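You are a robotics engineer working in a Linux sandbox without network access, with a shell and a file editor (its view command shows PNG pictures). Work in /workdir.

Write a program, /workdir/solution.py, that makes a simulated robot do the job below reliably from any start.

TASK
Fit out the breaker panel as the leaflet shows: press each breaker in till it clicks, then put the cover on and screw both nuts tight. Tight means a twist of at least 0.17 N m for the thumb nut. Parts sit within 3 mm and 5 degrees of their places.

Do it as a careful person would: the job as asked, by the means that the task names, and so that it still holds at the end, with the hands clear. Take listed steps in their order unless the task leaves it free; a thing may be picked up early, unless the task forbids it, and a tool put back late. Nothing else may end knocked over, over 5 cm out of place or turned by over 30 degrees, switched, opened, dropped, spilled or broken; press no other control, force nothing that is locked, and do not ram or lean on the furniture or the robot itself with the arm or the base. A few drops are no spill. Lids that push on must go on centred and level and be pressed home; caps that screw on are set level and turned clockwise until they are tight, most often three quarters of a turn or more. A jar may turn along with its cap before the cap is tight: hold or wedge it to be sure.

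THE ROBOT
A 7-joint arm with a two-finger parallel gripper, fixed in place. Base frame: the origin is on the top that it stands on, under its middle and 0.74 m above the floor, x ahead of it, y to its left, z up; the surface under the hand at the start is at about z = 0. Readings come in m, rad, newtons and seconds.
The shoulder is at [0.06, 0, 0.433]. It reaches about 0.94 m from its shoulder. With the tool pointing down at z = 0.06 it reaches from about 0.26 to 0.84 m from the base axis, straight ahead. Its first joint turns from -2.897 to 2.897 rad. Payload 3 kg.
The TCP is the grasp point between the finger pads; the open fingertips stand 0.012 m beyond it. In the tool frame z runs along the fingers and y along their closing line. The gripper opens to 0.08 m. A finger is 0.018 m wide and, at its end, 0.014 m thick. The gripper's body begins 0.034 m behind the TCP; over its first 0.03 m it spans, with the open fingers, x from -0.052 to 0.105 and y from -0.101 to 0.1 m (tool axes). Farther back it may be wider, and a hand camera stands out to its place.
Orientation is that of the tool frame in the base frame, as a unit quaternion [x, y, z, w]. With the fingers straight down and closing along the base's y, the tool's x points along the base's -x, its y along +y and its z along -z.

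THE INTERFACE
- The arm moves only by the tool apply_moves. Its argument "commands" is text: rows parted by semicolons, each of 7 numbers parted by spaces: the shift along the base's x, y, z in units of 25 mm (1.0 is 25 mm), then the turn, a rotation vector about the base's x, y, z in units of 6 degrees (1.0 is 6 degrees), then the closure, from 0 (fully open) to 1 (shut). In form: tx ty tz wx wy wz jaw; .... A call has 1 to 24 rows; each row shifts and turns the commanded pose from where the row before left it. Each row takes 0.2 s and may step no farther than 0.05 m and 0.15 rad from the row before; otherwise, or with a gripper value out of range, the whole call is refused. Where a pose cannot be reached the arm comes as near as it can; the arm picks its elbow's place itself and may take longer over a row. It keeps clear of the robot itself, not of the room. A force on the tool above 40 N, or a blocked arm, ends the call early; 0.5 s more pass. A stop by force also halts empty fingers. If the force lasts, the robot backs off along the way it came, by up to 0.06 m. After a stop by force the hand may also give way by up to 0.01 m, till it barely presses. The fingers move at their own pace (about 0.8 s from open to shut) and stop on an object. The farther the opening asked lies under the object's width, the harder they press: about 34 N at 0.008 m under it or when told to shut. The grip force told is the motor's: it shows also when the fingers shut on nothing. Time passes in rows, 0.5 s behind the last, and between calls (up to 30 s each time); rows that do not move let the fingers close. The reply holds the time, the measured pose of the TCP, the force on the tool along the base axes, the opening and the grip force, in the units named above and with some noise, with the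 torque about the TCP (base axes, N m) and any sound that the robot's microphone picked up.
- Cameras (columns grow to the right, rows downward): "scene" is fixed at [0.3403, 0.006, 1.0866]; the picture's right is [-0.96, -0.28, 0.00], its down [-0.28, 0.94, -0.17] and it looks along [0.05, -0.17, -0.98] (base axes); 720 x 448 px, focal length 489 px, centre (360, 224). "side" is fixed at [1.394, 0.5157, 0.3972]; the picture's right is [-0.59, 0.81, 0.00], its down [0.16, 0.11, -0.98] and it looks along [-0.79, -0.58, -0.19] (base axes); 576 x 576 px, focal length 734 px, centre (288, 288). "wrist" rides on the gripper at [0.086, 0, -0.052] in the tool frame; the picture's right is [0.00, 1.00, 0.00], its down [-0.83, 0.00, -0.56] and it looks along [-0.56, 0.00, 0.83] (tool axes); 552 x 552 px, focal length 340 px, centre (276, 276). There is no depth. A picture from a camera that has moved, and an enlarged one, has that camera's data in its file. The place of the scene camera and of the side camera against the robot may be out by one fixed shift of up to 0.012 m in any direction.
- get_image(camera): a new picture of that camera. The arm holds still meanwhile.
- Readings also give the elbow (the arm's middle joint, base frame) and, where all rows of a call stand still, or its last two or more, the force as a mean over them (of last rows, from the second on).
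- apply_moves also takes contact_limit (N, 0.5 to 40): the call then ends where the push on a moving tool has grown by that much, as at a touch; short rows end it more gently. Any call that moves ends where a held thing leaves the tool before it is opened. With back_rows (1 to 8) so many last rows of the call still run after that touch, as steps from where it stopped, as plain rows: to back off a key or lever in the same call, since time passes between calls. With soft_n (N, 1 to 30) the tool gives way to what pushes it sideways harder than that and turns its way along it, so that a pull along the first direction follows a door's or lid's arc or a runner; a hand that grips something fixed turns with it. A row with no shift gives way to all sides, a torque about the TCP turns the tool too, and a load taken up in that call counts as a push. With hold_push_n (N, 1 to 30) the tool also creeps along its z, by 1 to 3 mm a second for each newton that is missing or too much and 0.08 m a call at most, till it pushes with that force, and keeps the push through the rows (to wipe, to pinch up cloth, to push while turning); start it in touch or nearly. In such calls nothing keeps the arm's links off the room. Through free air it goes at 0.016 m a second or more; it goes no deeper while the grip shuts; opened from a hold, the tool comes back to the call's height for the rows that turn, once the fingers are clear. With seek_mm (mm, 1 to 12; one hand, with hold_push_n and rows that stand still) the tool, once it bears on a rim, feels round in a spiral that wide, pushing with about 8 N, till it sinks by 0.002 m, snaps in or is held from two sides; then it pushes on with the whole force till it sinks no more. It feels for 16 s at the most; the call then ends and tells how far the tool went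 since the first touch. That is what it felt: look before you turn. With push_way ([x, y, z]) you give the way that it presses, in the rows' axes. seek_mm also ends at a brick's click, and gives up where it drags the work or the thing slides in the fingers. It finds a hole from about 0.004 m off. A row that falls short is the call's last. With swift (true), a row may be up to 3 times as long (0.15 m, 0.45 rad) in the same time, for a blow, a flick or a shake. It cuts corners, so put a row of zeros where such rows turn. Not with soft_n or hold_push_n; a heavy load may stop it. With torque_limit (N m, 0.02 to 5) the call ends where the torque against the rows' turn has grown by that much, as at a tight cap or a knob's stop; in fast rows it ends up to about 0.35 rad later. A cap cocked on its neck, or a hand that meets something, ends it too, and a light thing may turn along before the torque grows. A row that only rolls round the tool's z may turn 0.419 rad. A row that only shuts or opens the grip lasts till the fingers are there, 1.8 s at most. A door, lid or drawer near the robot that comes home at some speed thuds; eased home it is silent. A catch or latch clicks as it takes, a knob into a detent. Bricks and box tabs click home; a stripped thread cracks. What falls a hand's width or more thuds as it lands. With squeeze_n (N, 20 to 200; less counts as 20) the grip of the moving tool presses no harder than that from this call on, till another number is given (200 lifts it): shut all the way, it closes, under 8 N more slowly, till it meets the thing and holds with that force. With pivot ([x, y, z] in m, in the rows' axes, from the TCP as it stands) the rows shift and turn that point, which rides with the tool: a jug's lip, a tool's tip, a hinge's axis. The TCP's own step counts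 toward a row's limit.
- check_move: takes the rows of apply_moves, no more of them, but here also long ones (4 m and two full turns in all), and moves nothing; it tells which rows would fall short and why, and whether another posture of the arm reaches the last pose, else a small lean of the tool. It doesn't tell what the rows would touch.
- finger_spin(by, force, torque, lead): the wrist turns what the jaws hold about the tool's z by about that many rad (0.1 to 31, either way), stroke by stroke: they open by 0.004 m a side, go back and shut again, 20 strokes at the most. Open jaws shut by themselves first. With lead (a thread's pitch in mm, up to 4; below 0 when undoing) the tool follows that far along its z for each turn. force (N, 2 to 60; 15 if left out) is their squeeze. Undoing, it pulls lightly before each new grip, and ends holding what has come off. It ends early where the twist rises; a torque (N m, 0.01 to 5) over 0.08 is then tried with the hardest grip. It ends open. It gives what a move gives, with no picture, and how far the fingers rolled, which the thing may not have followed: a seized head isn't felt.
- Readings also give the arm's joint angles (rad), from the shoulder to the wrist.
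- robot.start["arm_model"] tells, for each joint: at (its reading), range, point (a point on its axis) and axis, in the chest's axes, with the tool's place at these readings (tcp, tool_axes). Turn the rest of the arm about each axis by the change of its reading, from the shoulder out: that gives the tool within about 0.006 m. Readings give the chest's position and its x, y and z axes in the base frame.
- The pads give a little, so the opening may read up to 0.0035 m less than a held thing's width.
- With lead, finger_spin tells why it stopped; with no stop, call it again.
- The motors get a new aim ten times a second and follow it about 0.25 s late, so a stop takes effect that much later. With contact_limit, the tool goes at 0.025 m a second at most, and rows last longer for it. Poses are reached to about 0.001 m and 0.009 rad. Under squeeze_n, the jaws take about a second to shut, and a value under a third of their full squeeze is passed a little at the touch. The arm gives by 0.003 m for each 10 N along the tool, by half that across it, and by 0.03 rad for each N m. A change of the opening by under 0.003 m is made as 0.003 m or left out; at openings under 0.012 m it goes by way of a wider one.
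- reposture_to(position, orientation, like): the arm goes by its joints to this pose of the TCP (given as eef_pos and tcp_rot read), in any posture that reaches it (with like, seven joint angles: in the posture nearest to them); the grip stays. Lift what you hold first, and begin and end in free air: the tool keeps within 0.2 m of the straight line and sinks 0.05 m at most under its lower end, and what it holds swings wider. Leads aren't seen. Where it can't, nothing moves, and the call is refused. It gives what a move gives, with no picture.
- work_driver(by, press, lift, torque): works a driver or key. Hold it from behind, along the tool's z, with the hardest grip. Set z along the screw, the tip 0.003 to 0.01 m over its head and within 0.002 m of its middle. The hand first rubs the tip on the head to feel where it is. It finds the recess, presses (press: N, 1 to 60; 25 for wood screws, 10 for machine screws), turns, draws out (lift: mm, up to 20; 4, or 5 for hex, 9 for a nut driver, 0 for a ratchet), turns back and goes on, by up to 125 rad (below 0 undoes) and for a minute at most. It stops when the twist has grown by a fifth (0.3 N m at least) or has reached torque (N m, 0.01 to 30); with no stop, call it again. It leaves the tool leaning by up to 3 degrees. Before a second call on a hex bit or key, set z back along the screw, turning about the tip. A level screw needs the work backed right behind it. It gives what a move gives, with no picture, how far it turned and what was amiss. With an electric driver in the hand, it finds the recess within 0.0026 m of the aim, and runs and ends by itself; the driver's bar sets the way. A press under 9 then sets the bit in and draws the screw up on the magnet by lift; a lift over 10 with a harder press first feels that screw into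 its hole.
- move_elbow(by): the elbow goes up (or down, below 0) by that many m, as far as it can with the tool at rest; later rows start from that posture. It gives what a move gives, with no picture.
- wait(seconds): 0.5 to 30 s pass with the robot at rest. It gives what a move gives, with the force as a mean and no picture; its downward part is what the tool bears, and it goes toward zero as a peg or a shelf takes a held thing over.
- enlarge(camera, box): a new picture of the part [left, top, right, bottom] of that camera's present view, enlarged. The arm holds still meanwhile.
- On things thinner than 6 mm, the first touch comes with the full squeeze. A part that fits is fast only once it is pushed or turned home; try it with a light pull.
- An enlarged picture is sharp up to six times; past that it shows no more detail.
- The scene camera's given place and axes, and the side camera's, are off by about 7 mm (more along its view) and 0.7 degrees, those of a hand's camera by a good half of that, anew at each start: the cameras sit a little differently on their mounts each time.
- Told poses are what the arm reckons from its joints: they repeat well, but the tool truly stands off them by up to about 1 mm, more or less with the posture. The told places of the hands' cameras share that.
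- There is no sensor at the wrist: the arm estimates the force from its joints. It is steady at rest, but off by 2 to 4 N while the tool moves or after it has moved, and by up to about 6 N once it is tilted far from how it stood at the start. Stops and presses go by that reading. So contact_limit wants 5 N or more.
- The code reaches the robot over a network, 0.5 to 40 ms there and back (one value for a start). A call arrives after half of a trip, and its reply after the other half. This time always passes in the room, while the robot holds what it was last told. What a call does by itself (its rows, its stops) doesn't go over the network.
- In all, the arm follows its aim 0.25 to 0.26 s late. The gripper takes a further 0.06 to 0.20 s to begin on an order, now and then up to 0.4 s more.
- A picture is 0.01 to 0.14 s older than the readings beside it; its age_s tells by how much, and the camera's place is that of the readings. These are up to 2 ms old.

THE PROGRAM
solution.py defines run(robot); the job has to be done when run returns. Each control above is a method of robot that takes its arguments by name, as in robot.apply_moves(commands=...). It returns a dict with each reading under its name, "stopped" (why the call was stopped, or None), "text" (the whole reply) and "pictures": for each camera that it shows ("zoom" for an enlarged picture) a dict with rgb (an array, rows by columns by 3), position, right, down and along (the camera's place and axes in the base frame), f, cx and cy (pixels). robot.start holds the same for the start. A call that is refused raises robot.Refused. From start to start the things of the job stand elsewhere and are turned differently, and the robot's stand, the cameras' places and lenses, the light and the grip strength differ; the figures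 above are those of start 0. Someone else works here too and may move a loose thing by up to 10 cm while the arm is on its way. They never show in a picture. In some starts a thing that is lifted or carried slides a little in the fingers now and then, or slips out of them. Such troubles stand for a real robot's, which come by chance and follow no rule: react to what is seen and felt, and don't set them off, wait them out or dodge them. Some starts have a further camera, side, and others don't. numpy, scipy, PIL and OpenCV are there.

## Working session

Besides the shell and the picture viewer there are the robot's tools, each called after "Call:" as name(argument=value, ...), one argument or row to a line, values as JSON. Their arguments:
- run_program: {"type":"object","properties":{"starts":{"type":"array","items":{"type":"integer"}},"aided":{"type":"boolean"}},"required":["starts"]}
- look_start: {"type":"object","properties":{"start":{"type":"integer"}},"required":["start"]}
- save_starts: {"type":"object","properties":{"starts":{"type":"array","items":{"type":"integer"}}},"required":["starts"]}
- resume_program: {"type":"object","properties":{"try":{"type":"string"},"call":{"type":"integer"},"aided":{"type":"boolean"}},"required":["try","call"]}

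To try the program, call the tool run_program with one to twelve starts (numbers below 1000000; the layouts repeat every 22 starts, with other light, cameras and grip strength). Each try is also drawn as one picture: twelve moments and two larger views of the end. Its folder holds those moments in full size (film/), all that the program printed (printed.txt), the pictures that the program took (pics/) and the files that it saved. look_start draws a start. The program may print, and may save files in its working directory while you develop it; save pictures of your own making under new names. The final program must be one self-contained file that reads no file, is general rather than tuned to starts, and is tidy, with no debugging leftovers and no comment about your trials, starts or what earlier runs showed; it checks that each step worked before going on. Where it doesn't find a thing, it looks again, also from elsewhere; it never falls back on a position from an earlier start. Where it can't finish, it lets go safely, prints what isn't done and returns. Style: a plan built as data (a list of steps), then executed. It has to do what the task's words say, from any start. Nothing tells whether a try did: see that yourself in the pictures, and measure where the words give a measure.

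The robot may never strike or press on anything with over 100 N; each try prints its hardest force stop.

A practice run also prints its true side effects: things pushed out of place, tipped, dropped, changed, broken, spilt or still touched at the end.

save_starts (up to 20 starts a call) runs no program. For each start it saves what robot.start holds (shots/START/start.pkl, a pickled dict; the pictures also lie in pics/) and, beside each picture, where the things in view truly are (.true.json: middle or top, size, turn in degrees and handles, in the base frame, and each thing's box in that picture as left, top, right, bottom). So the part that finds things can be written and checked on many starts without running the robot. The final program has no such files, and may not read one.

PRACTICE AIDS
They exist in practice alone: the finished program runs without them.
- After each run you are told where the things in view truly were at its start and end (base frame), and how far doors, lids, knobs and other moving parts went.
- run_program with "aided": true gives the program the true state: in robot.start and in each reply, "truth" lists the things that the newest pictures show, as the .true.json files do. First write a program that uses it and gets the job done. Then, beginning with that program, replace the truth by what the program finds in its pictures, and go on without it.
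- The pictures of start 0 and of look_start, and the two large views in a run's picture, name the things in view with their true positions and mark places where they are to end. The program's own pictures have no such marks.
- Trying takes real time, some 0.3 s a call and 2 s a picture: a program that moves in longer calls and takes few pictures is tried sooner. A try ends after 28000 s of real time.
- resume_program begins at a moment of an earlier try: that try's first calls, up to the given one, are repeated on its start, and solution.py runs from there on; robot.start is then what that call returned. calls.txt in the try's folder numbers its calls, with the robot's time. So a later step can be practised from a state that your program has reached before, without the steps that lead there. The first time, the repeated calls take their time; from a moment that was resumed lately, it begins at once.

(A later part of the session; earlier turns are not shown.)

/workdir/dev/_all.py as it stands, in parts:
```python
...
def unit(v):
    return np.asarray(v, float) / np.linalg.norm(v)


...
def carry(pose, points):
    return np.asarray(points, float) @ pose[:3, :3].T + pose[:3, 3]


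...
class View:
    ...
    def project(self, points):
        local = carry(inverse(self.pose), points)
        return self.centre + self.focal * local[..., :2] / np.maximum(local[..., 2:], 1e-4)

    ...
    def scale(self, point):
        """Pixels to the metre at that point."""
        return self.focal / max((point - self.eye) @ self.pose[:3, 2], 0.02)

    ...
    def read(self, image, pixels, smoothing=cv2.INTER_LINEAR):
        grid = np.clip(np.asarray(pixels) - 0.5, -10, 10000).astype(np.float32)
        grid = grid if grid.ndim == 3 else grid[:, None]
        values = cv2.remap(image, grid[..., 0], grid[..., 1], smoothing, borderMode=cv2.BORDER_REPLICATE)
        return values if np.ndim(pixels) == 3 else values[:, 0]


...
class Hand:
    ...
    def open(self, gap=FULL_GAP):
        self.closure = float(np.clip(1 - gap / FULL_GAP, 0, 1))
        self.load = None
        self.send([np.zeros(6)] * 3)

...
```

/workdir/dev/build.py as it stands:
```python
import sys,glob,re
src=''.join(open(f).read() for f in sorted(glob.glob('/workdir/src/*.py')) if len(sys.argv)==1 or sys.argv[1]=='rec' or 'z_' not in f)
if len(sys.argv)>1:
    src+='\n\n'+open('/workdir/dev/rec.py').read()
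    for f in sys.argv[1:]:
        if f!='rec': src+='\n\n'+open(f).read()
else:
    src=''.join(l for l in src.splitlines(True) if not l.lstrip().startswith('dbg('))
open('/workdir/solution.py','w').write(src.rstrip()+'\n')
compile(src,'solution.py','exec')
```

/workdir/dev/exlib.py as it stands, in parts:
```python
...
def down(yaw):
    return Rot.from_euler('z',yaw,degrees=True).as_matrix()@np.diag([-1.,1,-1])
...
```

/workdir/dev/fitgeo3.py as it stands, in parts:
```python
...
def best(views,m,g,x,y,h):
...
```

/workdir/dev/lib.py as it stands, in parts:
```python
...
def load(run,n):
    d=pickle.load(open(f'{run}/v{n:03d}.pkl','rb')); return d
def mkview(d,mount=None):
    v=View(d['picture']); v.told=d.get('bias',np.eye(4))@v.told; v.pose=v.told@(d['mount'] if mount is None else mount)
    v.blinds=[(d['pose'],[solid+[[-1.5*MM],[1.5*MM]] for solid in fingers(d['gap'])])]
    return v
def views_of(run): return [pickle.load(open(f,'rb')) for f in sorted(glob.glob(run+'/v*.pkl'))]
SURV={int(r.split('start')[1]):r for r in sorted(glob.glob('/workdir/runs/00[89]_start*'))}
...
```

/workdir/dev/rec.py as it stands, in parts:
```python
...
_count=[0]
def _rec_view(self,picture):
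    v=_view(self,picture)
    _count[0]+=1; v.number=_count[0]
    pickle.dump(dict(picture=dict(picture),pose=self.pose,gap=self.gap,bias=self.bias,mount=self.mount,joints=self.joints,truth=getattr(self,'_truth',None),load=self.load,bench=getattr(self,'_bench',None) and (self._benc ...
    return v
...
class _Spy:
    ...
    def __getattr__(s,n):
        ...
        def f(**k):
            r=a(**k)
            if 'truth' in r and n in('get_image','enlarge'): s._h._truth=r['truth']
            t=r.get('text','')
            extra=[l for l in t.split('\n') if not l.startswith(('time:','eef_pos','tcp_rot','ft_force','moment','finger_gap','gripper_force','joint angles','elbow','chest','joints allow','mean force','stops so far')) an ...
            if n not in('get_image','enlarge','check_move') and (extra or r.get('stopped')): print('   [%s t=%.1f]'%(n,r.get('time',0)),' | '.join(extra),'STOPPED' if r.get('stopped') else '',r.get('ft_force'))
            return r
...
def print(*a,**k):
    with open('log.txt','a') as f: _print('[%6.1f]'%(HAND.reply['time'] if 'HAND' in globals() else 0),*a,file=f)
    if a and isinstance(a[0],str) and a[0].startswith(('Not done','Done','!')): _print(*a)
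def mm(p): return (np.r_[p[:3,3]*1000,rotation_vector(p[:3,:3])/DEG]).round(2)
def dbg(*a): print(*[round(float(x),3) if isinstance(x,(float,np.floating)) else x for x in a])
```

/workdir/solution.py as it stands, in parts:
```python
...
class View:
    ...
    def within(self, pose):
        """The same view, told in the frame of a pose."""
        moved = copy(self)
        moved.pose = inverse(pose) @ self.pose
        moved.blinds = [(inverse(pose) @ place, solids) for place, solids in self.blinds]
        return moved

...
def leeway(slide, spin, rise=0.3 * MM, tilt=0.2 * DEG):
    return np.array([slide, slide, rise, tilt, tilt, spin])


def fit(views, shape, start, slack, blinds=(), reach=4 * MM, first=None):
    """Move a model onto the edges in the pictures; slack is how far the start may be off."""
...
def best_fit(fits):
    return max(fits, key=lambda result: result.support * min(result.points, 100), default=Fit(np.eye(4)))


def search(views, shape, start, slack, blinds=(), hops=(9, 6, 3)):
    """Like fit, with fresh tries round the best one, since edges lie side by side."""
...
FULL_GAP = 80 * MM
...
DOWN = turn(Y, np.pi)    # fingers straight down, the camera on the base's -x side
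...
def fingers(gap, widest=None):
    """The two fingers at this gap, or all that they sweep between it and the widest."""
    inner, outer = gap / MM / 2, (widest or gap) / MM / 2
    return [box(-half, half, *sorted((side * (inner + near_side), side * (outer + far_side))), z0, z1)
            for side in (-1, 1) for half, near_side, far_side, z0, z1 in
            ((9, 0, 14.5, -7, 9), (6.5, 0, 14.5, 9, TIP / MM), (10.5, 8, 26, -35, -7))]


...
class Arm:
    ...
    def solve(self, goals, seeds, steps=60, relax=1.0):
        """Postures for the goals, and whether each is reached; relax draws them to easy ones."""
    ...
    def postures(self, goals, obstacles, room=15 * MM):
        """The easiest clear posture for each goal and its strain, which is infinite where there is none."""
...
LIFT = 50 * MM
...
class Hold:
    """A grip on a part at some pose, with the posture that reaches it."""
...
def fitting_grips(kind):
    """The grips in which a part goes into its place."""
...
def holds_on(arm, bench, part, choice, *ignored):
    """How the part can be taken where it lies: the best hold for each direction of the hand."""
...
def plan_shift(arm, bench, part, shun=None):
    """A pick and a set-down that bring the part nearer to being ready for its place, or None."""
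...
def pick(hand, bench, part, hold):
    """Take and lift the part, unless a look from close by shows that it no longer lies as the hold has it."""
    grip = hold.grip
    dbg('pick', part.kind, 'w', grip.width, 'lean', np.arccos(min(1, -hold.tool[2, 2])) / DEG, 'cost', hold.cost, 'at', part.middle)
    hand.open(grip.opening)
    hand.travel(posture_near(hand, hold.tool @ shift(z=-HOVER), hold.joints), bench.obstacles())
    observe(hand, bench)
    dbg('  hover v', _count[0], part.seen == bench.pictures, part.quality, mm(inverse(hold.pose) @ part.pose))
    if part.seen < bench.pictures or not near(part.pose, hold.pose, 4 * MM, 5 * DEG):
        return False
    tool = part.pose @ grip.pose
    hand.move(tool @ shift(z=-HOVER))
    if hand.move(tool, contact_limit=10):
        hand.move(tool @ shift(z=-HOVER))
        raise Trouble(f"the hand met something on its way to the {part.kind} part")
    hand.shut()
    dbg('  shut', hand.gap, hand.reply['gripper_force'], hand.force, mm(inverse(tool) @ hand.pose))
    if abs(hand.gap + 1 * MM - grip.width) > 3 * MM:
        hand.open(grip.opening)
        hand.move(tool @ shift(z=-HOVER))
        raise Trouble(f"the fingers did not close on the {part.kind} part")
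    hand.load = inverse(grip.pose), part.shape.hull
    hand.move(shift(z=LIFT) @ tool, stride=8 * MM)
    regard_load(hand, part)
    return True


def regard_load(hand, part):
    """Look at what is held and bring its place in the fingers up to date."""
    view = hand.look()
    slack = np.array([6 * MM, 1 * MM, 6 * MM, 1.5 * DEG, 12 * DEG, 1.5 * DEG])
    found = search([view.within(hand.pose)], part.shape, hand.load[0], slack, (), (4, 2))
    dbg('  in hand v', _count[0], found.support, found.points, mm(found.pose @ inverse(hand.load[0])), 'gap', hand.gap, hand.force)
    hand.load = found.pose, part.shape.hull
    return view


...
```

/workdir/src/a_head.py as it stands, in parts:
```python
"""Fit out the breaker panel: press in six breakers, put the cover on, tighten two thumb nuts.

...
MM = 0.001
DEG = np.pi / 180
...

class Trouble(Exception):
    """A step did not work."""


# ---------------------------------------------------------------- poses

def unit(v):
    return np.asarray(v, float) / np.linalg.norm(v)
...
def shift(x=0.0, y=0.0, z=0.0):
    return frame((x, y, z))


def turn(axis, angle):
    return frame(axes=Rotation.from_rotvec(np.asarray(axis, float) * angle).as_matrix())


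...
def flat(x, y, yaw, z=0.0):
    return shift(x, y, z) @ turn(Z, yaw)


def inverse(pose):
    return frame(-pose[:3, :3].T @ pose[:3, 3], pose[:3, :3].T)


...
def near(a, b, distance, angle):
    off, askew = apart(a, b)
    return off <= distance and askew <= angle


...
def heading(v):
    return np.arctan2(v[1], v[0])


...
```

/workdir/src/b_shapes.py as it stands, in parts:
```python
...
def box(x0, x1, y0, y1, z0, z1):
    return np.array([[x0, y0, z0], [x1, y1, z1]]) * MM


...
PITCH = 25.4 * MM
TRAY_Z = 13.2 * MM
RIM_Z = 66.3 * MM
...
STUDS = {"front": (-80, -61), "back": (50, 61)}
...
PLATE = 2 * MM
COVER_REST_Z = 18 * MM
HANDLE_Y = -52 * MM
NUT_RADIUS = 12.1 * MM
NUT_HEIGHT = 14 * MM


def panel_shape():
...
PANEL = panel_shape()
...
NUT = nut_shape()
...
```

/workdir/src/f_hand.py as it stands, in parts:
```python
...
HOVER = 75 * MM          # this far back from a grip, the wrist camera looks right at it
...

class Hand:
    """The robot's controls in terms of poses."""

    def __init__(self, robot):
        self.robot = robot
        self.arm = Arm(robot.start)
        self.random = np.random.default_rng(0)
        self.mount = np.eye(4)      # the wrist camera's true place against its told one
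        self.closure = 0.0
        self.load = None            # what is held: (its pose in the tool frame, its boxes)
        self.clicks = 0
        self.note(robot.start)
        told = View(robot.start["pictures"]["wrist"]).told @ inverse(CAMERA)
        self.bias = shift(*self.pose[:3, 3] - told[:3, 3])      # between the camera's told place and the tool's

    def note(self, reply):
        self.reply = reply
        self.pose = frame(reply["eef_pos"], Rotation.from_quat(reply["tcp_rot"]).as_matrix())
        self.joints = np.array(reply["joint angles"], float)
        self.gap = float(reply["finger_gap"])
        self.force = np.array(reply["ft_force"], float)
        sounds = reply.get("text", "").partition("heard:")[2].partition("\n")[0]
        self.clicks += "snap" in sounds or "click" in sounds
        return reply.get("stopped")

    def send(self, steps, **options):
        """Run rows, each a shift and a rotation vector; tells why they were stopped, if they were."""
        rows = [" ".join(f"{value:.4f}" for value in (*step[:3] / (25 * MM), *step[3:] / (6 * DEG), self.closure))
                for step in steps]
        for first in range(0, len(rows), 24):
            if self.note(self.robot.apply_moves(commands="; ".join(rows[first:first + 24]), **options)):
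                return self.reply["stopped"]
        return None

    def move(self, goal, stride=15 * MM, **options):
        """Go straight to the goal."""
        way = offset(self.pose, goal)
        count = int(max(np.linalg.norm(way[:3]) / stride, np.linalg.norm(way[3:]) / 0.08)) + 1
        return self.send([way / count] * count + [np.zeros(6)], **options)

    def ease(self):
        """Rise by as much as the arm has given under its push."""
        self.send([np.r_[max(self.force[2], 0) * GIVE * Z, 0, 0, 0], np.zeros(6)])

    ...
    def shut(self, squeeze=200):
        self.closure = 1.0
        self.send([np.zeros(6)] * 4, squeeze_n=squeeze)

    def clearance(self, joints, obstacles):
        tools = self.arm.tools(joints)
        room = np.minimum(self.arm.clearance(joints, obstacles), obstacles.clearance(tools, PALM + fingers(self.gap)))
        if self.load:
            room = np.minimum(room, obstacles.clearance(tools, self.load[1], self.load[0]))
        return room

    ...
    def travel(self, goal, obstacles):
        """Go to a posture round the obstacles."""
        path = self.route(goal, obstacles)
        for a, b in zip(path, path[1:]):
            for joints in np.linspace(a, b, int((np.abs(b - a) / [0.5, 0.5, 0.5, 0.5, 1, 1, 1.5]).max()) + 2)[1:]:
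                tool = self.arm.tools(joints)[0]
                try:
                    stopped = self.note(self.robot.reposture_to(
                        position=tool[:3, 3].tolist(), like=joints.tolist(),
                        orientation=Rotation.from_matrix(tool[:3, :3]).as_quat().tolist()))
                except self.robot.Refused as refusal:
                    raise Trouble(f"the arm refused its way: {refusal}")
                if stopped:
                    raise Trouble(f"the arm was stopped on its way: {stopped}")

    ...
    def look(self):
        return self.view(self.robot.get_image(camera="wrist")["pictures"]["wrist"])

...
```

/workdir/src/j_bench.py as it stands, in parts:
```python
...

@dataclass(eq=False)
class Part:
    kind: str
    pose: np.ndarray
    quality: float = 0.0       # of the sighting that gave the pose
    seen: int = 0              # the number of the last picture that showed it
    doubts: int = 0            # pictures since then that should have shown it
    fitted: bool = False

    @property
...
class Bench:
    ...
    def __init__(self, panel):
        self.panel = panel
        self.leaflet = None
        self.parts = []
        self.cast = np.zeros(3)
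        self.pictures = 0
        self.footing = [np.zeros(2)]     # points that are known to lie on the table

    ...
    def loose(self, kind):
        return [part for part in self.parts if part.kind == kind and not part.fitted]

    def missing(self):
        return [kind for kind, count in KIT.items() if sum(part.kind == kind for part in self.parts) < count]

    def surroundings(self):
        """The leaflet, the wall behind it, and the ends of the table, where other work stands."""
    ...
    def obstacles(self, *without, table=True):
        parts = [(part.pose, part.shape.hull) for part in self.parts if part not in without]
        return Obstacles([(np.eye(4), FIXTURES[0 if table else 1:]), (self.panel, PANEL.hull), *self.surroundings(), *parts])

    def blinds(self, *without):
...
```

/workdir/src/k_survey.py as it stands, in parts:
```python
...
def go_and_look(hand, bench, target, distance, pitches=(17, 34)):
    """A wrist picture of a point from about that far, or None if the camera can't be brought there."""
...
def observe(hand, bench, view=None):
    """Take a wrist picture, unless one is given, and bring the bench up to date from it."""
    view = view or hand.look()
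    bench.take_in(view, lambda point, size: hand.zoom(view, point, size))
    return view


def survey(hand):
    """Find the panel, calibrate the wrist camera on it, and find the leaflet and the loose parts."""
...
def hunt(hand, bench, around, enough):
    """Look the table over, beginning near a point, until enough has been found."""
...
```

```bash
cd /workdir && cut -c1-200 runs/019_start14/log.txt
```

```text
[ 728.5] {'name': 'thumb nut', 'centre': [0.43, -0.234, 0.076], 'size': [0.025, 0.025, 0.014], 'yaw': 51.0, 'tilt': 0, 'foot_top_z': [0.069, 0.083]}
[ 729.5]    [finger_spin t=746.9] fingers rolled: 1.553 | strokes: 3 | stopped: the twist at the wrist rose to the torque asked for STOPPED [1.3, 0.7, -0.3]
[ 746.9] torque 0.05 yaw -41.0 [0.069, 0.083] 1.709 0.038
[ 747.9]    [finger_spin t=767.1] fingers rolled: 0.035 | strokes: 2 | stopped: the twist at the wrist rose to the torque asked for STOPPED [0.6, -0.4, -0.4]
[ 767.1] torque 0.1 yaw -50.0 [0.069, 0.083] 0.953 0.038
[ 768.1]    [finger_spin t=780.6] fingers rolled: 0.017 | strokes: 2 | stopped: the twist at the wrist rose to the torque asked for STOPPED [0.5, -1.2, -0.1]
[ 780.6] torque 0.15 yaw -51.0 [0.069, 0.083] 0.963 0.038
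[ 781.5]    [finger_spin t=794.0] fingers rolled: 0.0 | strokes: 2 | stopped: the twist at the wrist rose to the torque asked for STOPPED [0.9, -0.1, -0.1]
[ 794.0] torque 0.17 yaw -52.0 [0.069, 0.083] 0.97 0.038
[ 795.0]    [finger_spin t=807.5] fingers rolled: 0.0 | strokes: 2 | stopped: the twist at the wrist rose to the torque asked for STOPPED [0.9, -1.1, -0.1]
[ 807.5] torque 0.2 yaw -53.0 [0.069, 0.083] 0.979 0.038
[ 808.4]    [finger_spin t=820.8] fingers rolled: 0.035 | strokes: 2 | stopped: the twist at the wrist rose to the torque asked for STOPPED [0.9, -0.3, 0.1]
[ 820.8] torque 0.25 yaw -57.0 [0.069, 0.083] 1.047 0.038
[ 821.7]    [finger_spin t=834.4] fingers rolled: 0.017 | strokes: 2 | stopped: the twist at the wrist rose to the torque asked for STOPPED [1.8, -0.6, -1.1]
[ 834.4] torque 0.3 yaw -60.0 [0.069, 0.083] 1.122 0.038
[ 835.4]    [finger_spin t=848.0] fingers rolled: 0.017 | strokes: 2 | stopped: the twist at the wrist rose to the torque asked for STOPPED [2.5, -0.3, 0.1]
[ 848.0] torque 0.35 yaw -61.0 [0.069, 0.083] 1.15 0.038
[ 848.9]    [finger_spin t=861.5] fingers rolled: 0.017 | strokes: 2 | stopped: the twist at the wrist rose to the torque asked for STOPPED [1.0, -0.5, -0.9]
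[ 861.5] torque 0.4 yaw -61.0 [0.069, 0.083] 1.166 0.038
[ 862.4]    [finger_spin t=877.0] fingers rolled: 0.995 | strokes: 2  [1.0, -0.9, -1.5]
[ 877.0] torque 0.5 yaw -62.0 [0.069, 0.083] 1.1 0.038
[ 878.0]    [finger_spin t=893.8] fingers rolled: 0.995 | strokes: 2  [0.0, -0.2, -0.9]
[ 893.8] torque 0.7 yaw -63.0 [0.069, 0.083] 1.031 0.037
[ 894.7]    [finger_spin t=918.2] fingers rolled: 2.007 | strokes: 3  [1.4, -0.3, -0.4]
[ 918.2] torque 1.5 yaw -64.0 [0.069, 0.083] 0.929 0.037
```

```bash
cd /workdir && grep -E "in hand|panel|after|touch|pressed|hover|stands|put " runs/014_start14/log.txt | cut -c10-130 | awk 'NR<=44'; cat > dev/t.py <<'EOF'
exec(open('/workdir/dev/lib.py').read())
W=pickle.load(open('dev/worlds.pkl','rb'))
ims=[]
for s,r in sorted(SURV.items()):
    if s not in W: continue
    pan,leaf,_=W[s]; best=None
    g=np.dstack([*np.meshgrid(np.linspace(-.21,.21,420),np.linspace(.303,0,303)),np.zeros((303,420))]); P=carry(leaf,g)
    for d in views_of(r):
        v=mkview(d); u=v.project(P); sc=((u>0)&(u<v.size)).all(-1).mean()**3*v.scale(P[150,210])*abs(unit(v.eye-P[150,210])@leaf[:3,2])
        if v.focal<400 and (best is None or sc>best[0]): best=sc,v.read(v.rgb,u)
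    ims.append(best[1][...,::-1])
while len(ims)%4: ims.append(0*ims[0])
cv2.imwrite('v/leaf.png',np.vstack([np.hstack(ims[i:i+4]) for i in range(0,len(ims),4)]))
EOF
python3 dev/t.py
```

```text
  hover v 19 True 0.724 [ 0.1   0.38 -0.05  0.15 -0.    0.  ]
  in hand v 20 0.982 109 [ 0.68 -0.31 -0.63 -0.19 -0.36 -0.06] gap 0.044 [ 1.1 -0.6 -3.3]
  in hand v 21 1.0 110 [-0.25  0.07  0.23  0.09  0.33  0.13] gap 0.044 [ 0.1 -0.4 -5.1]
  put False [ 0.2492 -0.361  -1.6877] [-0.4 -1.8  0.6]
  stands v 22 True 0.752 [ 0.3   0.16 -1.44 -0.07  0.01  0.41]
  hover v 23 True 0.738 [ 0.26  0.23  0.05 -0.05  0.    0.06]
  in hand v 24 0.815 357 [-0.38 -0.27 -0.78 -0.13 -0.07  0.06] gap 0.044 [-0.2 -0.4 -2.3]
  in hand v 25 0.799 357 [ 0.12  0.01 -0.07  0.11 -0.26  0.01] gap 0.044 [ 1.3 -0.4 -1.7]
  panel 0.975 413 [-0.52 -0.15 -0.11 -0.05  0.   -0.05]
  in hand v 26 0.776 359 [ 0.02  0.   -0.03 -0.08  0.31  0.01] gap 0.044 [ 1.3  0.9 -1.6]
  panel 0.939 318 [ 0.34 -0.19  0.15 -0.03 -0.02  0.03]
  touch 1.473 [ 1.2 -1.1 -1.8]
  pressed True 0.173 [-4.5  3.9 24.5]
after red True 0.858 [-0.12  0.34  0.53  0.14  0.23 -0.07]
  hover v 28 True 0.858 [ 0.11 -0.57  0.41  0.09  0.    0.06]
  in hand v 29 0.813 251 [ 0.67 -0.41  0.1  -0.23 -0.07  0.07] gap 0.065 [-0.4  0.5 -1. ]
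  in hand v 30 0.785 245 [ 0.25 -0.02 -0.17  0.21 -0.54  0.04] gap 0.065 [ 1.9  0.1 -2.1]
  put True [ 0.1633  0.1216 -0.097 ] [1.7 2.8 0.9]
  stands v 31 True 0.867 [-0.74 -0.1  -0.29  0.21 -0.01  0.1 ]
  hover v 32 True 0.667 [-0.36  0.21 -0.39  0.11  0.03 -0.04]
  in hand v 33 0.944 107 [ 0.25 -0.31  0.25 -0.08  0.16 -0.09] gap 0.044 [ 0.2  0.4 -0.1]
  in hand v 34 0.991 107 [ 0.07  0.01 -0.01  0.03 -0.07 -0.01] gap 0.044 [ 1.8 -0.8 -2.4]
  put True [-0.1274 -0.3186 -0.9988] [-1.3 -1.1 -0.6]
  stands v 35 True 0.733 [ 0.48  0.08 -1.31 -0.05  0.03 -0.17]
  hover v 36 True 0.783 [ 0.23  0.05 -0.06 -0.04  0.04  0.19]
  in hand v 37 0.893 309 [-0.42 -0.28  0.27 -0.24 -0.95 -0.12] gap 0.043 [ 1.9  0.  -1.2]
  in hand v 38 0.797 308 [-0.57  0.02  0.11  0.06  0.77  0.18] gap 0.043 [ 2.9 -0.4  0.1]
  panel 0.979 528 [ 0.48  0.54 -0.24  0.02  0.02  0.  ]
  in hand v 39 0.757 307 [ 0.02 -0.03 -0.03 -0.03  0.08 -0.02] gap 0.043 [-0.5  1.3 -0.5]
  panel 0.97 384 [-0.33 -0.2   0.43 -0.01 -0.   -0.01]
  touch 0.948 [-0.3 -0.4  2.9]
  pressed True 0.048 [-3.5  5.2 25.5]
after green True 0.79 [ 0.11  0.01 -0.1   0.1  -0.12 -0.12]
  hover v 41 True 0.657 [-1.7  -1.72 -0.22 -0.01  0.01 -0.65]
  in hand v 42 0.716 310 [-0.51 -0.31 -0.53 -0.37 -0.2  -0.34] gap 0.043 [ 0.1  0.  -0.5]
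  in hand v 43 0.735 310 [ 0.01  0.04 -0.03  0.17  0.01  0.01] gap 0.043 [ 1.9 -0.7 -1.1]
  panel 0.979 512 [-0.08 -0.04 -0.35 -0.02 -0.01  0.  ]
  in hand v 44 0.771 310 [ 0.12 -0.08 -0.04 -0.15 -0.11 -0.14] gap 0.043 [ 1.5  0.9 -1.5]
  panel 0.942 438 [ 0.33 -0.19  0.11  0.02 -0.03 -0.02]
  touch 1.211 [ 0.1 -0.6  0.4]
  pressed True -0.089 [-4.8  4.5 22.8]
after blue True 0.789 [-0.41  0.27 -0.18  0.13  0.01 -0.08]
  hover v 46 True 0.708 [-0.37  0.51 -0.13 -0.07  0.01 -0.04]
  in hand v 47 0.948 103 [-0.6  -0.16 -0.72 -0.29  0.02  0.11] gap 0.044 [ 1.6  0.8 -2. ]
```

View /workdir/v/leaf.png

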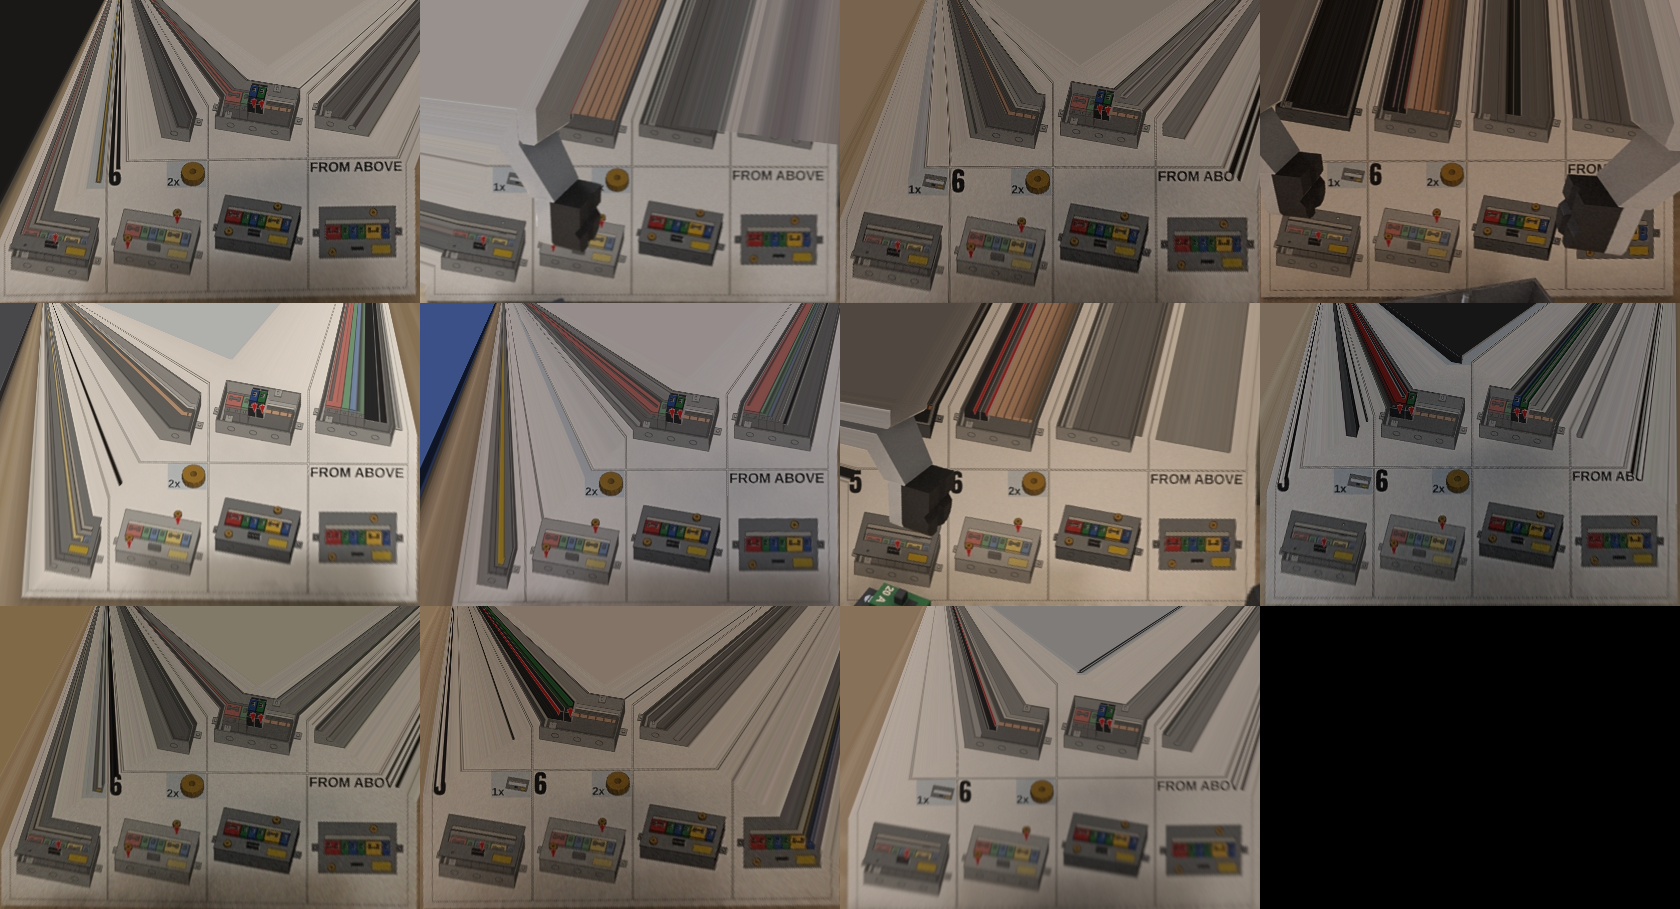

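```bash
cd /workdir && python3 - <<'EOF'
import re
def sub(f,a,b,n=1):
    s=open(f).read(); assert s.count(a)>=1,(f,a); open(f,'w').write(s.replace(a,b) if n==0 else s.replace(a,b,n))
sub('src/a_head.py','''class Trouble(Exception):
    """A step did not work."""
''','''class Trouble(Exception):
    """A step did not work."""


class Dropped(Trouble):
    """The held part has left the fingers."""
''')
sub('src/f_hand.py','''class Hand:
''','''@dataclass
class Load:
    part: object
    pose: np.ndarray     # in the tool's frame
    taken: object        # the hold by which it was picked up


class Hand:
''')
sub('src/f_hand.py','''        self.load = None            # what is held: (its pose in the tool frame, its boxes)
''','''        self.load = None
''')
sub('src/f_hand.py','''        return reply.get("stopped")

''','''        return reply.get("stopped")

    def check(self, reply):
        """Note a reply and make sure that the load is still held; tells why the call was stopped, if it was."""
        stopped = self.note(reply)
        if self.load and stopped:
            self.note(self.robot.wait(seconds=0.6))
        if self.load and self.gap < self.load.taken.grip.width - 6 * MM:
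            raise Dropped(f"the {self.load.part.kind} part slipped out of the fingers")
        return stopped

''')
sub('src/f_hand.py','''            if self.note(self.robot.apply_moves(commands="; ".join(rows[first:first + 24]), **options)):
                return self.reply["stopped"]
        return None
''','''            stopped = self.check(self.robot.apply_moves(commands="; ".join(rows[first:first + 24]), **options))
            if stopped:
                return stopped
        return None
''')
sub('src/f_hand.py','''obstacles.clearance(tools, self.load[1], self.load[0]))''','''obstacles.clearance(tools, self.load.part.shape.hull, self.load.pose))''')
sub('src/f_hand.py','''stopped = self.note(self.robot.reposture_to(''','''stopped = self.check(self.robot.reposture_to(''')
sub('src/j_bench.py','''        self.leaflet = None
        self.parts = []
''','''        self.leaflet = None
        self.cover_rest = []             # the block under the cover, once the cover is off it
        self.parts = []
''')
sub('src/j_bench.py','''(self.panel, PANEL.hull), *self.surroundings(), *parts])''','''(self.panel, PANEL.hull),
                          *self.surroundings(), *self.cover_rest, *parts])''')
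sub('src/b_shapes.py','''COVER_REST_Z = 18 * MM
''','''COVER_REST = box(-118, 118, -55, 55, -18, 0)
COVER_REST_Z = 18 * MM
''')
sub('dev/rec.py','load=self.load,','load=self.load and (self.load.pose,self.load.part.kind,self.load.taken.grip.width),')
EOF
cat > src/m_carry.py <<'EOF'
# ---------------------------------------------------------------- taking and setting down

def posture_near(hand, tool, joints):
    return hand.arm.solve(tool, joints, 30, 0)[0][0]


def regard_load(hand):
    """Look at what is held and bring its place in the fingers up to date."""
    view, load = hand.check_view(), hand.load
    views, shape = [view.within(hand.pose)], load.part.shape
    found = fit(views, shape, load.pose, np.array([5 * MM, 1 * MM, 5 * MM, 1.5 * DEG, 3 * DEG, 1.5 * DEG]))
    if found.support < 0.9:
        slack = np.array([8 * MM, 1 * MM, 8 * MM, 1.5 * DEG, 8 * DEG, 1.5 * DEG])
        slid = best_fit(fit(views, shape, shift(x * MM, 0, z * MM) @ turn(Y, angle * DEG) @ load.pose, slack)
                        for x, z in ((0, 0), (0, 4), (0, -3), (4, 1), (-4, 1)) for angle in (-16, -7, 0, 7, 16))
        dbg('  slid?', found.support, slid.support, mm(slid.pose @ inverse(load.pose))) if slid.support > found.support + 0.03 else None
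        found = slid if slid.support > found.support + 0.08 else found
    dbg('  in hand v', _count[0], found.support, found.points, mm(found.pose @ inverse(load.pose)), 'gap', hand.gap, hand.force)
    if found.support < 0.45:
        raise Trouble(f"the {load.part.kind} part can't be made out between the fingers")
    load.pose = found.pose
    return view


def pick(hand, bench, part, hold):
    """Take and lift the part, unless a look from close by shows that the hold no longer suits."""
    grip = hold.grip
    dbg('pick', part.kind, 'w', grip.width, 'lean', np.arccos(min(1, -hold.tool[2, 2])) / DEG, 'cost', hold.cost, 'at', part.middle)
    hand.open(grip.opening)
    hand.travel(posture_near(hand, hold.tool @ shift(z=-HOVER), hold.joints), bench.obstacles())
    observe(hand, bench)
    dbg('  hover v', _count[0], part.seen == bench.pictures, part.quality, mm(inverse(hold.pose) @ part.pose))
    if part.seen < bench.pictures:
        look_again(hand, bench, part)
        return False
    tool = part.pose @ grip.pose
    if not near(part.pose, hold.pose, 4 * MM, 5 * DEG) or bench.obstacles(part, table=False).clearance(tool, grip.hand)[0] < 0:
        return False
    hand.move(tool @ shift(z=-HOVER))
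    if hand.move(tool, contact_limit=10):
        hand.move(tool @ shift(z=-HOVER))
        raise Trouble(f"the hand met something on its way to the {part.kind} part")
    hand.shut()
    dbg('  shut', hand.gap, hand.reply['gripper_force'], hand.force, mm(inverse(tool) @ hand.pose))
    if abs(hand.gap + 1 * MM - grip.width) > 3 * MM:
        hand.open(grip.opening)
        hand.move(tool @ shift(z=-HOVER))
        raise Trouble(f"the fingers did not close on the {part.kind} part")
    hand.load = Load(part, inverse(grip.pose), Hold(grip, part.pose, hold.cost, hand.joints))
    if part.kind == "cover" and not bench.cover_rest:
        bench.cover_rest = [(part.pose, [COVER_REST])]
    if hand.move(shift(z=LIFT) @ tool, stride=8 * MM):
        raise Trouble(f"the {part.kind} part does not come up")
    regard_load(hand)
    return True


def put(hand, bench, hold):
    """Set the held part down."""
    part = hand.load.part
    hand.travel(posture_near(hand, shift(z=LIFT) @ hold.tool, hold.joints), bench.obstacles(part))
    regard_load(hand)
    tool = hold.pose @ inverse(hand.load.pose)
    hand.move(shift(z=LIFT / 2) @ tool)
    hand.move(shift(z=5 * MM) @ tool, contact_limit=8) or hand.move(shift(z=-2.5 * MM) @ tool, 1.5 * MM, contact_limit=5)
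    dbg('  put', hand.reply['stopped'] is not None, (hand.pose - tool)[:3, 3] / MM, hand.force)
    part.pose = hold.pose
    hand.open(hold.grip.opening)
    hand.move(hand.pose @ shift(z=-HOVER))
    observe(hand, bench)
    dbg('  stands v', _count[0], part.seen == bench.pictures, part.quality, mm(inverse(hold.pose) @ part.pose))


def rearrange(hand, bench, parts):
    """Bring one of the parts nearer to being ready for its place, or else move a neighbour out of its way."""
    neighbours = [(other, part.middle) for part in parts for other in bench.parts
                  if other is not part and not other.fitted and np.linalg.norm(other.middle - part.middle) < 0.15]
    neighbours.sort(key=lambda entry: np.linalg.norm(entry[0].middle - entry[1]))
    for part, shun in [(part, None) for part in parts] + neighbours:
        plan = part.kind != "cover" and plan_shift(hand.arm, bench, part, shun)
        if plan:
            if pick(hand, bench, part, plan[0]):
                put(hand, bench, plan[1])
            return
    raise Trouble(f"no grip on the {parts[0].kind} part is within reach")


def fetch(hand, bench, kind, seat):
    """Get a part of this kind into the hand, held so that it can go into its seat."""
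    for _ in range(12):
        hunt(hand, bench, seat[:3, 3], lambda: bench.loose(kind))
        parts = sorted(bench.loose(kind), key=lambda part: np.linalg.norm(part.middle - seat[:3, 3]))
        if not parts:
            raise Trouble(f"no loose {kind} part was found")
        for part in parts:
            holds = holds_on(hand.arm, bench, part, fitting_grips(kind)) if part.pose[2, 2] > 0.9 else []
            if holds:
                if pick(hand, bench, part, holds[0]):
                    return part
                break
        else:
            rearrange(hand, bench, parts)
    raise Trouble(f"the {kind} part could not be taken up")


EOF
sed -i 's/hand.check_view()/hand.look()/' src/m_carry.py
cat >> src/k_survey.py <<'EOF'
def look_again(hand, bench, part):
    """Look from elsewhere for a part that was not where it should be, and forget it if it does not show."""
    since, place = bench.pictures, part.middle
    for distance in (0.24, 0.34):
        view = go_and_look(hand, bench, place, distance)
        if view:
            observe(hand, bench, view)
        if part.seen > since or part not in bench.parts:
            break
    else:
        bench.parts.remove(part)
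    hunt(hand, bench, place, lambda: part.kind not in bench.missing())


EOF
cat > src/n_fit.py <<'EOF'
# ---------------------------------------------------------------- fitting the parts

TWIST = 0.32      # N m asked of a thumb nut; it counts as tight from about half of that


def line_up(hand, bench, seat, rise, aside=0.0):
    """Bring the held part over its seat, by a fresh picture of it and the panel; gives the tool's pose at the seat."""
    view, part = regard_load(hand), hand.load.part
    blinds = [*bench.blinds(part)[2:], (hand.pose @ hand.load.pose, part.shape.solids)]
    found = search([view], PANEL, bench.panel, leeway(1.5 * MM, 0.3 * DEG, 1 * MM), blinds, (2,))
    dbg('  panel', found.support, found.points, mm(inverse(bench.panel) @ found.pose))
    if found.support > 0.8 and found.points > 150:
        bench.panel = found.pose
    tool = bench.panel @ seat @ shift(aside) @ inverse(hand.load.pose)
    if hand.move(shift(z=rise) @ tool, contact_limit=8):
        raise Trouble(f"the {part.kind} part met something over its place")
    return tool


def height_over(hand, tool):
    return hand.pose[2, 3] - tool[2, 3]


def let_go(hand):
    opening = hand.load.taken.grip.opening
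    hand.ease()
    hand.open(opening)


def press_in(hand, bench, seat):
    """Lower the held breaker beside its neighbour and press it onto its stab till it clicks."""
    clicks = hand.clicks
    tool = line_up(hand, bench, seat, 80 * MM, 1.2 * MM * (seat[0, 3] < 3 * PITCH))
    if hand.move(shift(z=16 * MM) @ tool, contact_limit=8):
        raise Trouble("the breaker met something on its way down")
    tool = line_up(hand, bench, seat, 13 * MM)
    hand.move(shift(z=-1 * MM) @ tool, 3 * MM, contact_limit=8)
    dbg('  touch', height_over(hand, tool) / MM, hand.force)
    for _ in range(14):
        if hand.clicks > clicks or height_over(hand, tool) > 4 * MM and hand.force[2] > 10:
            break
        if hand.send([np.r_[-1.5 * MM * Z, 0, 0, 0], np.zeros(6)]):
            break
    dbg('  pressed', hand.clicks > clicks, height_over(hand, tool) / MM, hand.force)
    if hand.clicks == clicks:
        raise Trouble("the breaker did not click in")
    let_go(hand)


def lay_on(hand, bench, seat):
    """Lower the held cover over the studs and the breakers onto the rim."""
    line_up(hand, bench, seat, 26 * MM)
    tool = line_up(hand, bench, seat, 16 * MM)
    hand.move(shift(z=-3 * MM) @ tool, 2 * MM, contact_limit=6)
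    dbg('  laid', height_over(hand, tool) / MM, hand.force, hand.reply['moment'])
    if height_over(hand, tool) > 3 * MM:
        raise Trouble("the cover did not come down onto the rim")
    let_go(hand)


def spin(hand, **options):
    """Turn a nut clockwise; tells whether its twist rose to the torque asked."""
    hand.load = None
    stopped = hand.note(hand.robot.finger_spin(lead=1, **options))
    hand.closure = 1 - hand.gap / FULL_GAP
    return "twist" in (stopped or "")


def regain_nut(hand, stud):
    """Set the open fingers square round the nut on a stud again; gives the nut's height on it."""
    height = hand.pose[2, 3] - stud[2, 3] - NUT_GRIP
    found = search([hand.look()], NUT, stud @ shift(z=height), leeway(1 * MM, 1e-3, 6 * MM), (), (3,))
    dbg('  nut at', _count[0], found.support, mm(inverse(stud) @ found.pose))
    if found.support < 0.6 or np.linalg.norm((found.pose - stud)[:2, 3]) > 3 * MM:
        raise Trouble("the nut is not on its stud")
    hand.move(flat(*found.pose[:2, 3], heading(-hand.pose[:3, 0]), found.pose[2, 3] + NUT_GRIP) @ DOWN, contact_limit=8)
    return found.pose[2, 3] - stud[2, 3]


def screw_on(hand, bench, seat):
    """Set the held nut on its stud, run it down and twist it tight."""
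    line_up(hand, bench, seat, 20 * MM)
    tool = line_up(hand, bench, seat, 15 * MM)
    hand.move(shift(z=-2 * MM) @ tool, 1.5 * MM, contact_limit=5)
    dbg('  nut touch', height_over(hand, tool) / MM, hand.force, mm(inverse(tool) @ hand.pose))
    if height_over(hand, tool) > 9 * MM:
        hand.send([np.zeros(6)] * 3, hold_push_n=6, seek_mm=3)
        dbg('  nut sought', height_over(hand, tool) / MM, hand.force, mm(inverse(tool) @ hand.pose))
        if height_over(hand, tool) > 9 * MM:
            raise Trouble("the nut does not go onto its stud")
    for _ in range(9):
        stiff = spin(hand, by=12, force=20, torque=0.1)
        height = regain_nut(hand, bench.panel @ seat)
        if (stiff or height < 0.8 * MM) and spin(hand, by=3, force=60, torque=TWIST):
            if height < 1.5 * MM:
                return
            raise Trouble("the nut jams before it is down")
    raise Trouble("the nut does not get tight")


EOF
cat > src/z_run.py <<'EOF'
# ---------------------------------------------------------------- the plan

@dataclass
class Step:
    name: str
    kind: str
    seat: np.ndarray       # the part's place in the panel's frame
    action: callable
    rise: float            # how high over its place the part is brought


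def breaker_step(colour, slots):
    seat = shift((np.mean(slots) - 4.5) * PITCH, 0, TRAY_Z)
    return Step(f"the {colour} breaker in slot {' and '.join(map(str, slots))}", colour, seat, press_in, 95 * MM)


PLAN = [
    breaker_step("red", (1, 2)),
    breaker_step("green", (3,)),
    breaker_step("blue", (4,)),
    breaker_step("green", (5,)),
    breaker_step("yellow", (6, 7)),
    breaker_step("blue", (8,)),
    Step("the cover", "cover", shift(z=RIM_Z), lay_on, 50 * MM),
    *(Step(f"the {side} nut", "nut", shift(x * MM, y * MM, RIM_Z + PLATE), screw_on, 50 * MM) for side, (x, y) in STUDS.items()),
]


def bring(hand, bench, step):
    """Carry the held part over its place; gives its seat, which for a nut is turned as suits the arm."""
    obstacles = bench.obstacles(hand.load.part)
    seats = [step.seat @ turn(Z, yaw * DEG) for yaw in range(0, 360, 30 if step.kind == "nut" else 360)]
    tools = [bench.panel @ seat @ inverse(hand.load.pose) for seat in seats]
    joints, strain = hand.arm.postures(tools, obstacles)
    best = np.argmin(strain + 0.2 * np.abs(joints[:, 6] - hand.joints[6]))
    if not np.isfinite(strain[best]):
        raise Trouble("its place is out of reach in this grip")
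    hand.travel(posture_near(hand, shift(z=step.rise) @ tools[best], joints[best]), obstacles)
    return seats[best]


def sits_right(view, bench, part, seat):
    slack = leeway(3 * MM, 1e-3, 5 * MM) if part.kind == "nut" else leeway(3 * MM, 3 * DEG, 5 * MM, 3 * DEG)
    found = fit([view], part.shape, bench.panel @ seat, slack, bench.blinds(part))
    dbg('after', part.kind, 'v', _count[0], found.support, found.points, mm(inverse(bench.panel @ seat) @ found.pose))
    part.pose = found.pose
    return found.support > 0.5 and near(found.pose, bench.panel @ seat, 2.5 * MM, 3 * DEG)


def carry_out(hand, bench, step):
    part = fetch(hand, bench, step.kind, bench.panel @ step.seat)
    seat = bring(hand, bench, step)
    try:
        step.action(hand, bench, seat)
    finally:
        part.pose = part.pose if hand.load else bench.panel @ seat
    hand.move(shift(z=HOVER) @ hand.pose, contact_limit=10)
    part.fitted = sits_right(hand.look(), bench, part, seat)
    if not part.fitted:
        raise Trouble("it does not sit in its place")


def withdraw(hand, bench):
    """Rise clear of the panel and the parts."""
    if hand.pose[2, 3] < bench.level + 0.13:
        hand.move(shift(z=min(0.1, bench.level + 0.17 - hand.pose[2, 3])) @ hand.pose, contact_limit=12)


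def recover(hand, bench):
    """After a trouble: get clear, put back what is held, and look for what has fallen."""
    load, place = hand.load, hand.pose[:3, 3] * [1, 1, 0]
    try:
        withdraw(hand, bench)
        if load:
            put(hand, bench, load.taken)
    except Dropped:
        place = hand.pose[:3, 3] * [1, 1, 0]
        bench.parts.remove(load.part)
        hand.open(hand.gap)
        withdraw(hand, bench)
        hunt(hand, bench, place, lambda: load.part.kind not in bench.missing())


def finish(hand, bench):
    """Leave nothing in the fingers, and the hand clear of the work."""
    if hand.load:
        hand.move(shift(z=-0.4) @ hand.pose, contact_limit=6)
        let_go(hand)
    withdraw(hand, bench)


def run(robot):
    hand, to_do = Hand(robot), list(PLAN)
    try:
        bench = survey(hand)
    except Trouble as trouble:
        print(f"Not done: the whole job, as {trouble}.")
        return
    dbg('missing', bench.missing())
    failures = 0
    while to_do and failures < 5:
        try:
            if failures:
                recover(hand, bench)
            carry_out(hand, bench, to_do[0])
            to_do, failures = to_do[1:], 0
        except (Trouble, robot.Refused) as trouble:
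            print(f"Trouble with {to_do[0].name}: {trouble}.")
            failures += 1
    finish(hand, bench)
    print(f"Not done: {', '.join(step.name for step in to_do)}." if to_do else "Done: the panel is fitted out.")
EOF
python3 - <<'EOF'
def sub(f,a,b,n=1):
    s=open(f).read(); assert s.count(a)>=1,(f,a); open(f,'w').write(s.replace(a,b,n))
sub('/workdir/src/b_shapes.py','NUT_HEIGHT = 14 * MM\n','NUT_HEIGHT = 14 * MM\nNUT_GRIP = 15.5 * MM     # the TCP over the foot of a nut that is turned\n')
sub('/workdir/dev/rec.py',"('Not done','Done','!')","('Not done','Done','!','Trouble')")
EOF
python3 dev/build.py rec && python3 -m pyflakes solution.py 2>&1 | head
```

```text
python3.13: No module named pyflakes
```

```bash
cd /workdir && python3 - <<'EOF'
def sub(f,a,b,n=1):
    s=open(f).read(); assert s.count(a)>=1,(f,a); open(f,'w').write(s.replace(a,b,n))
sub('/workdir/src/z_run.py','''    load, place = hand.load, hand.pose[:3, 3] * [1, 1, 0]
    try:
        withdraw''','''    load = hand.load
    try:
        hand.send([np.zeros(6)])
        withdraw''')
EOF
python3 dev/build.py rec
```

```text
(no output)
```

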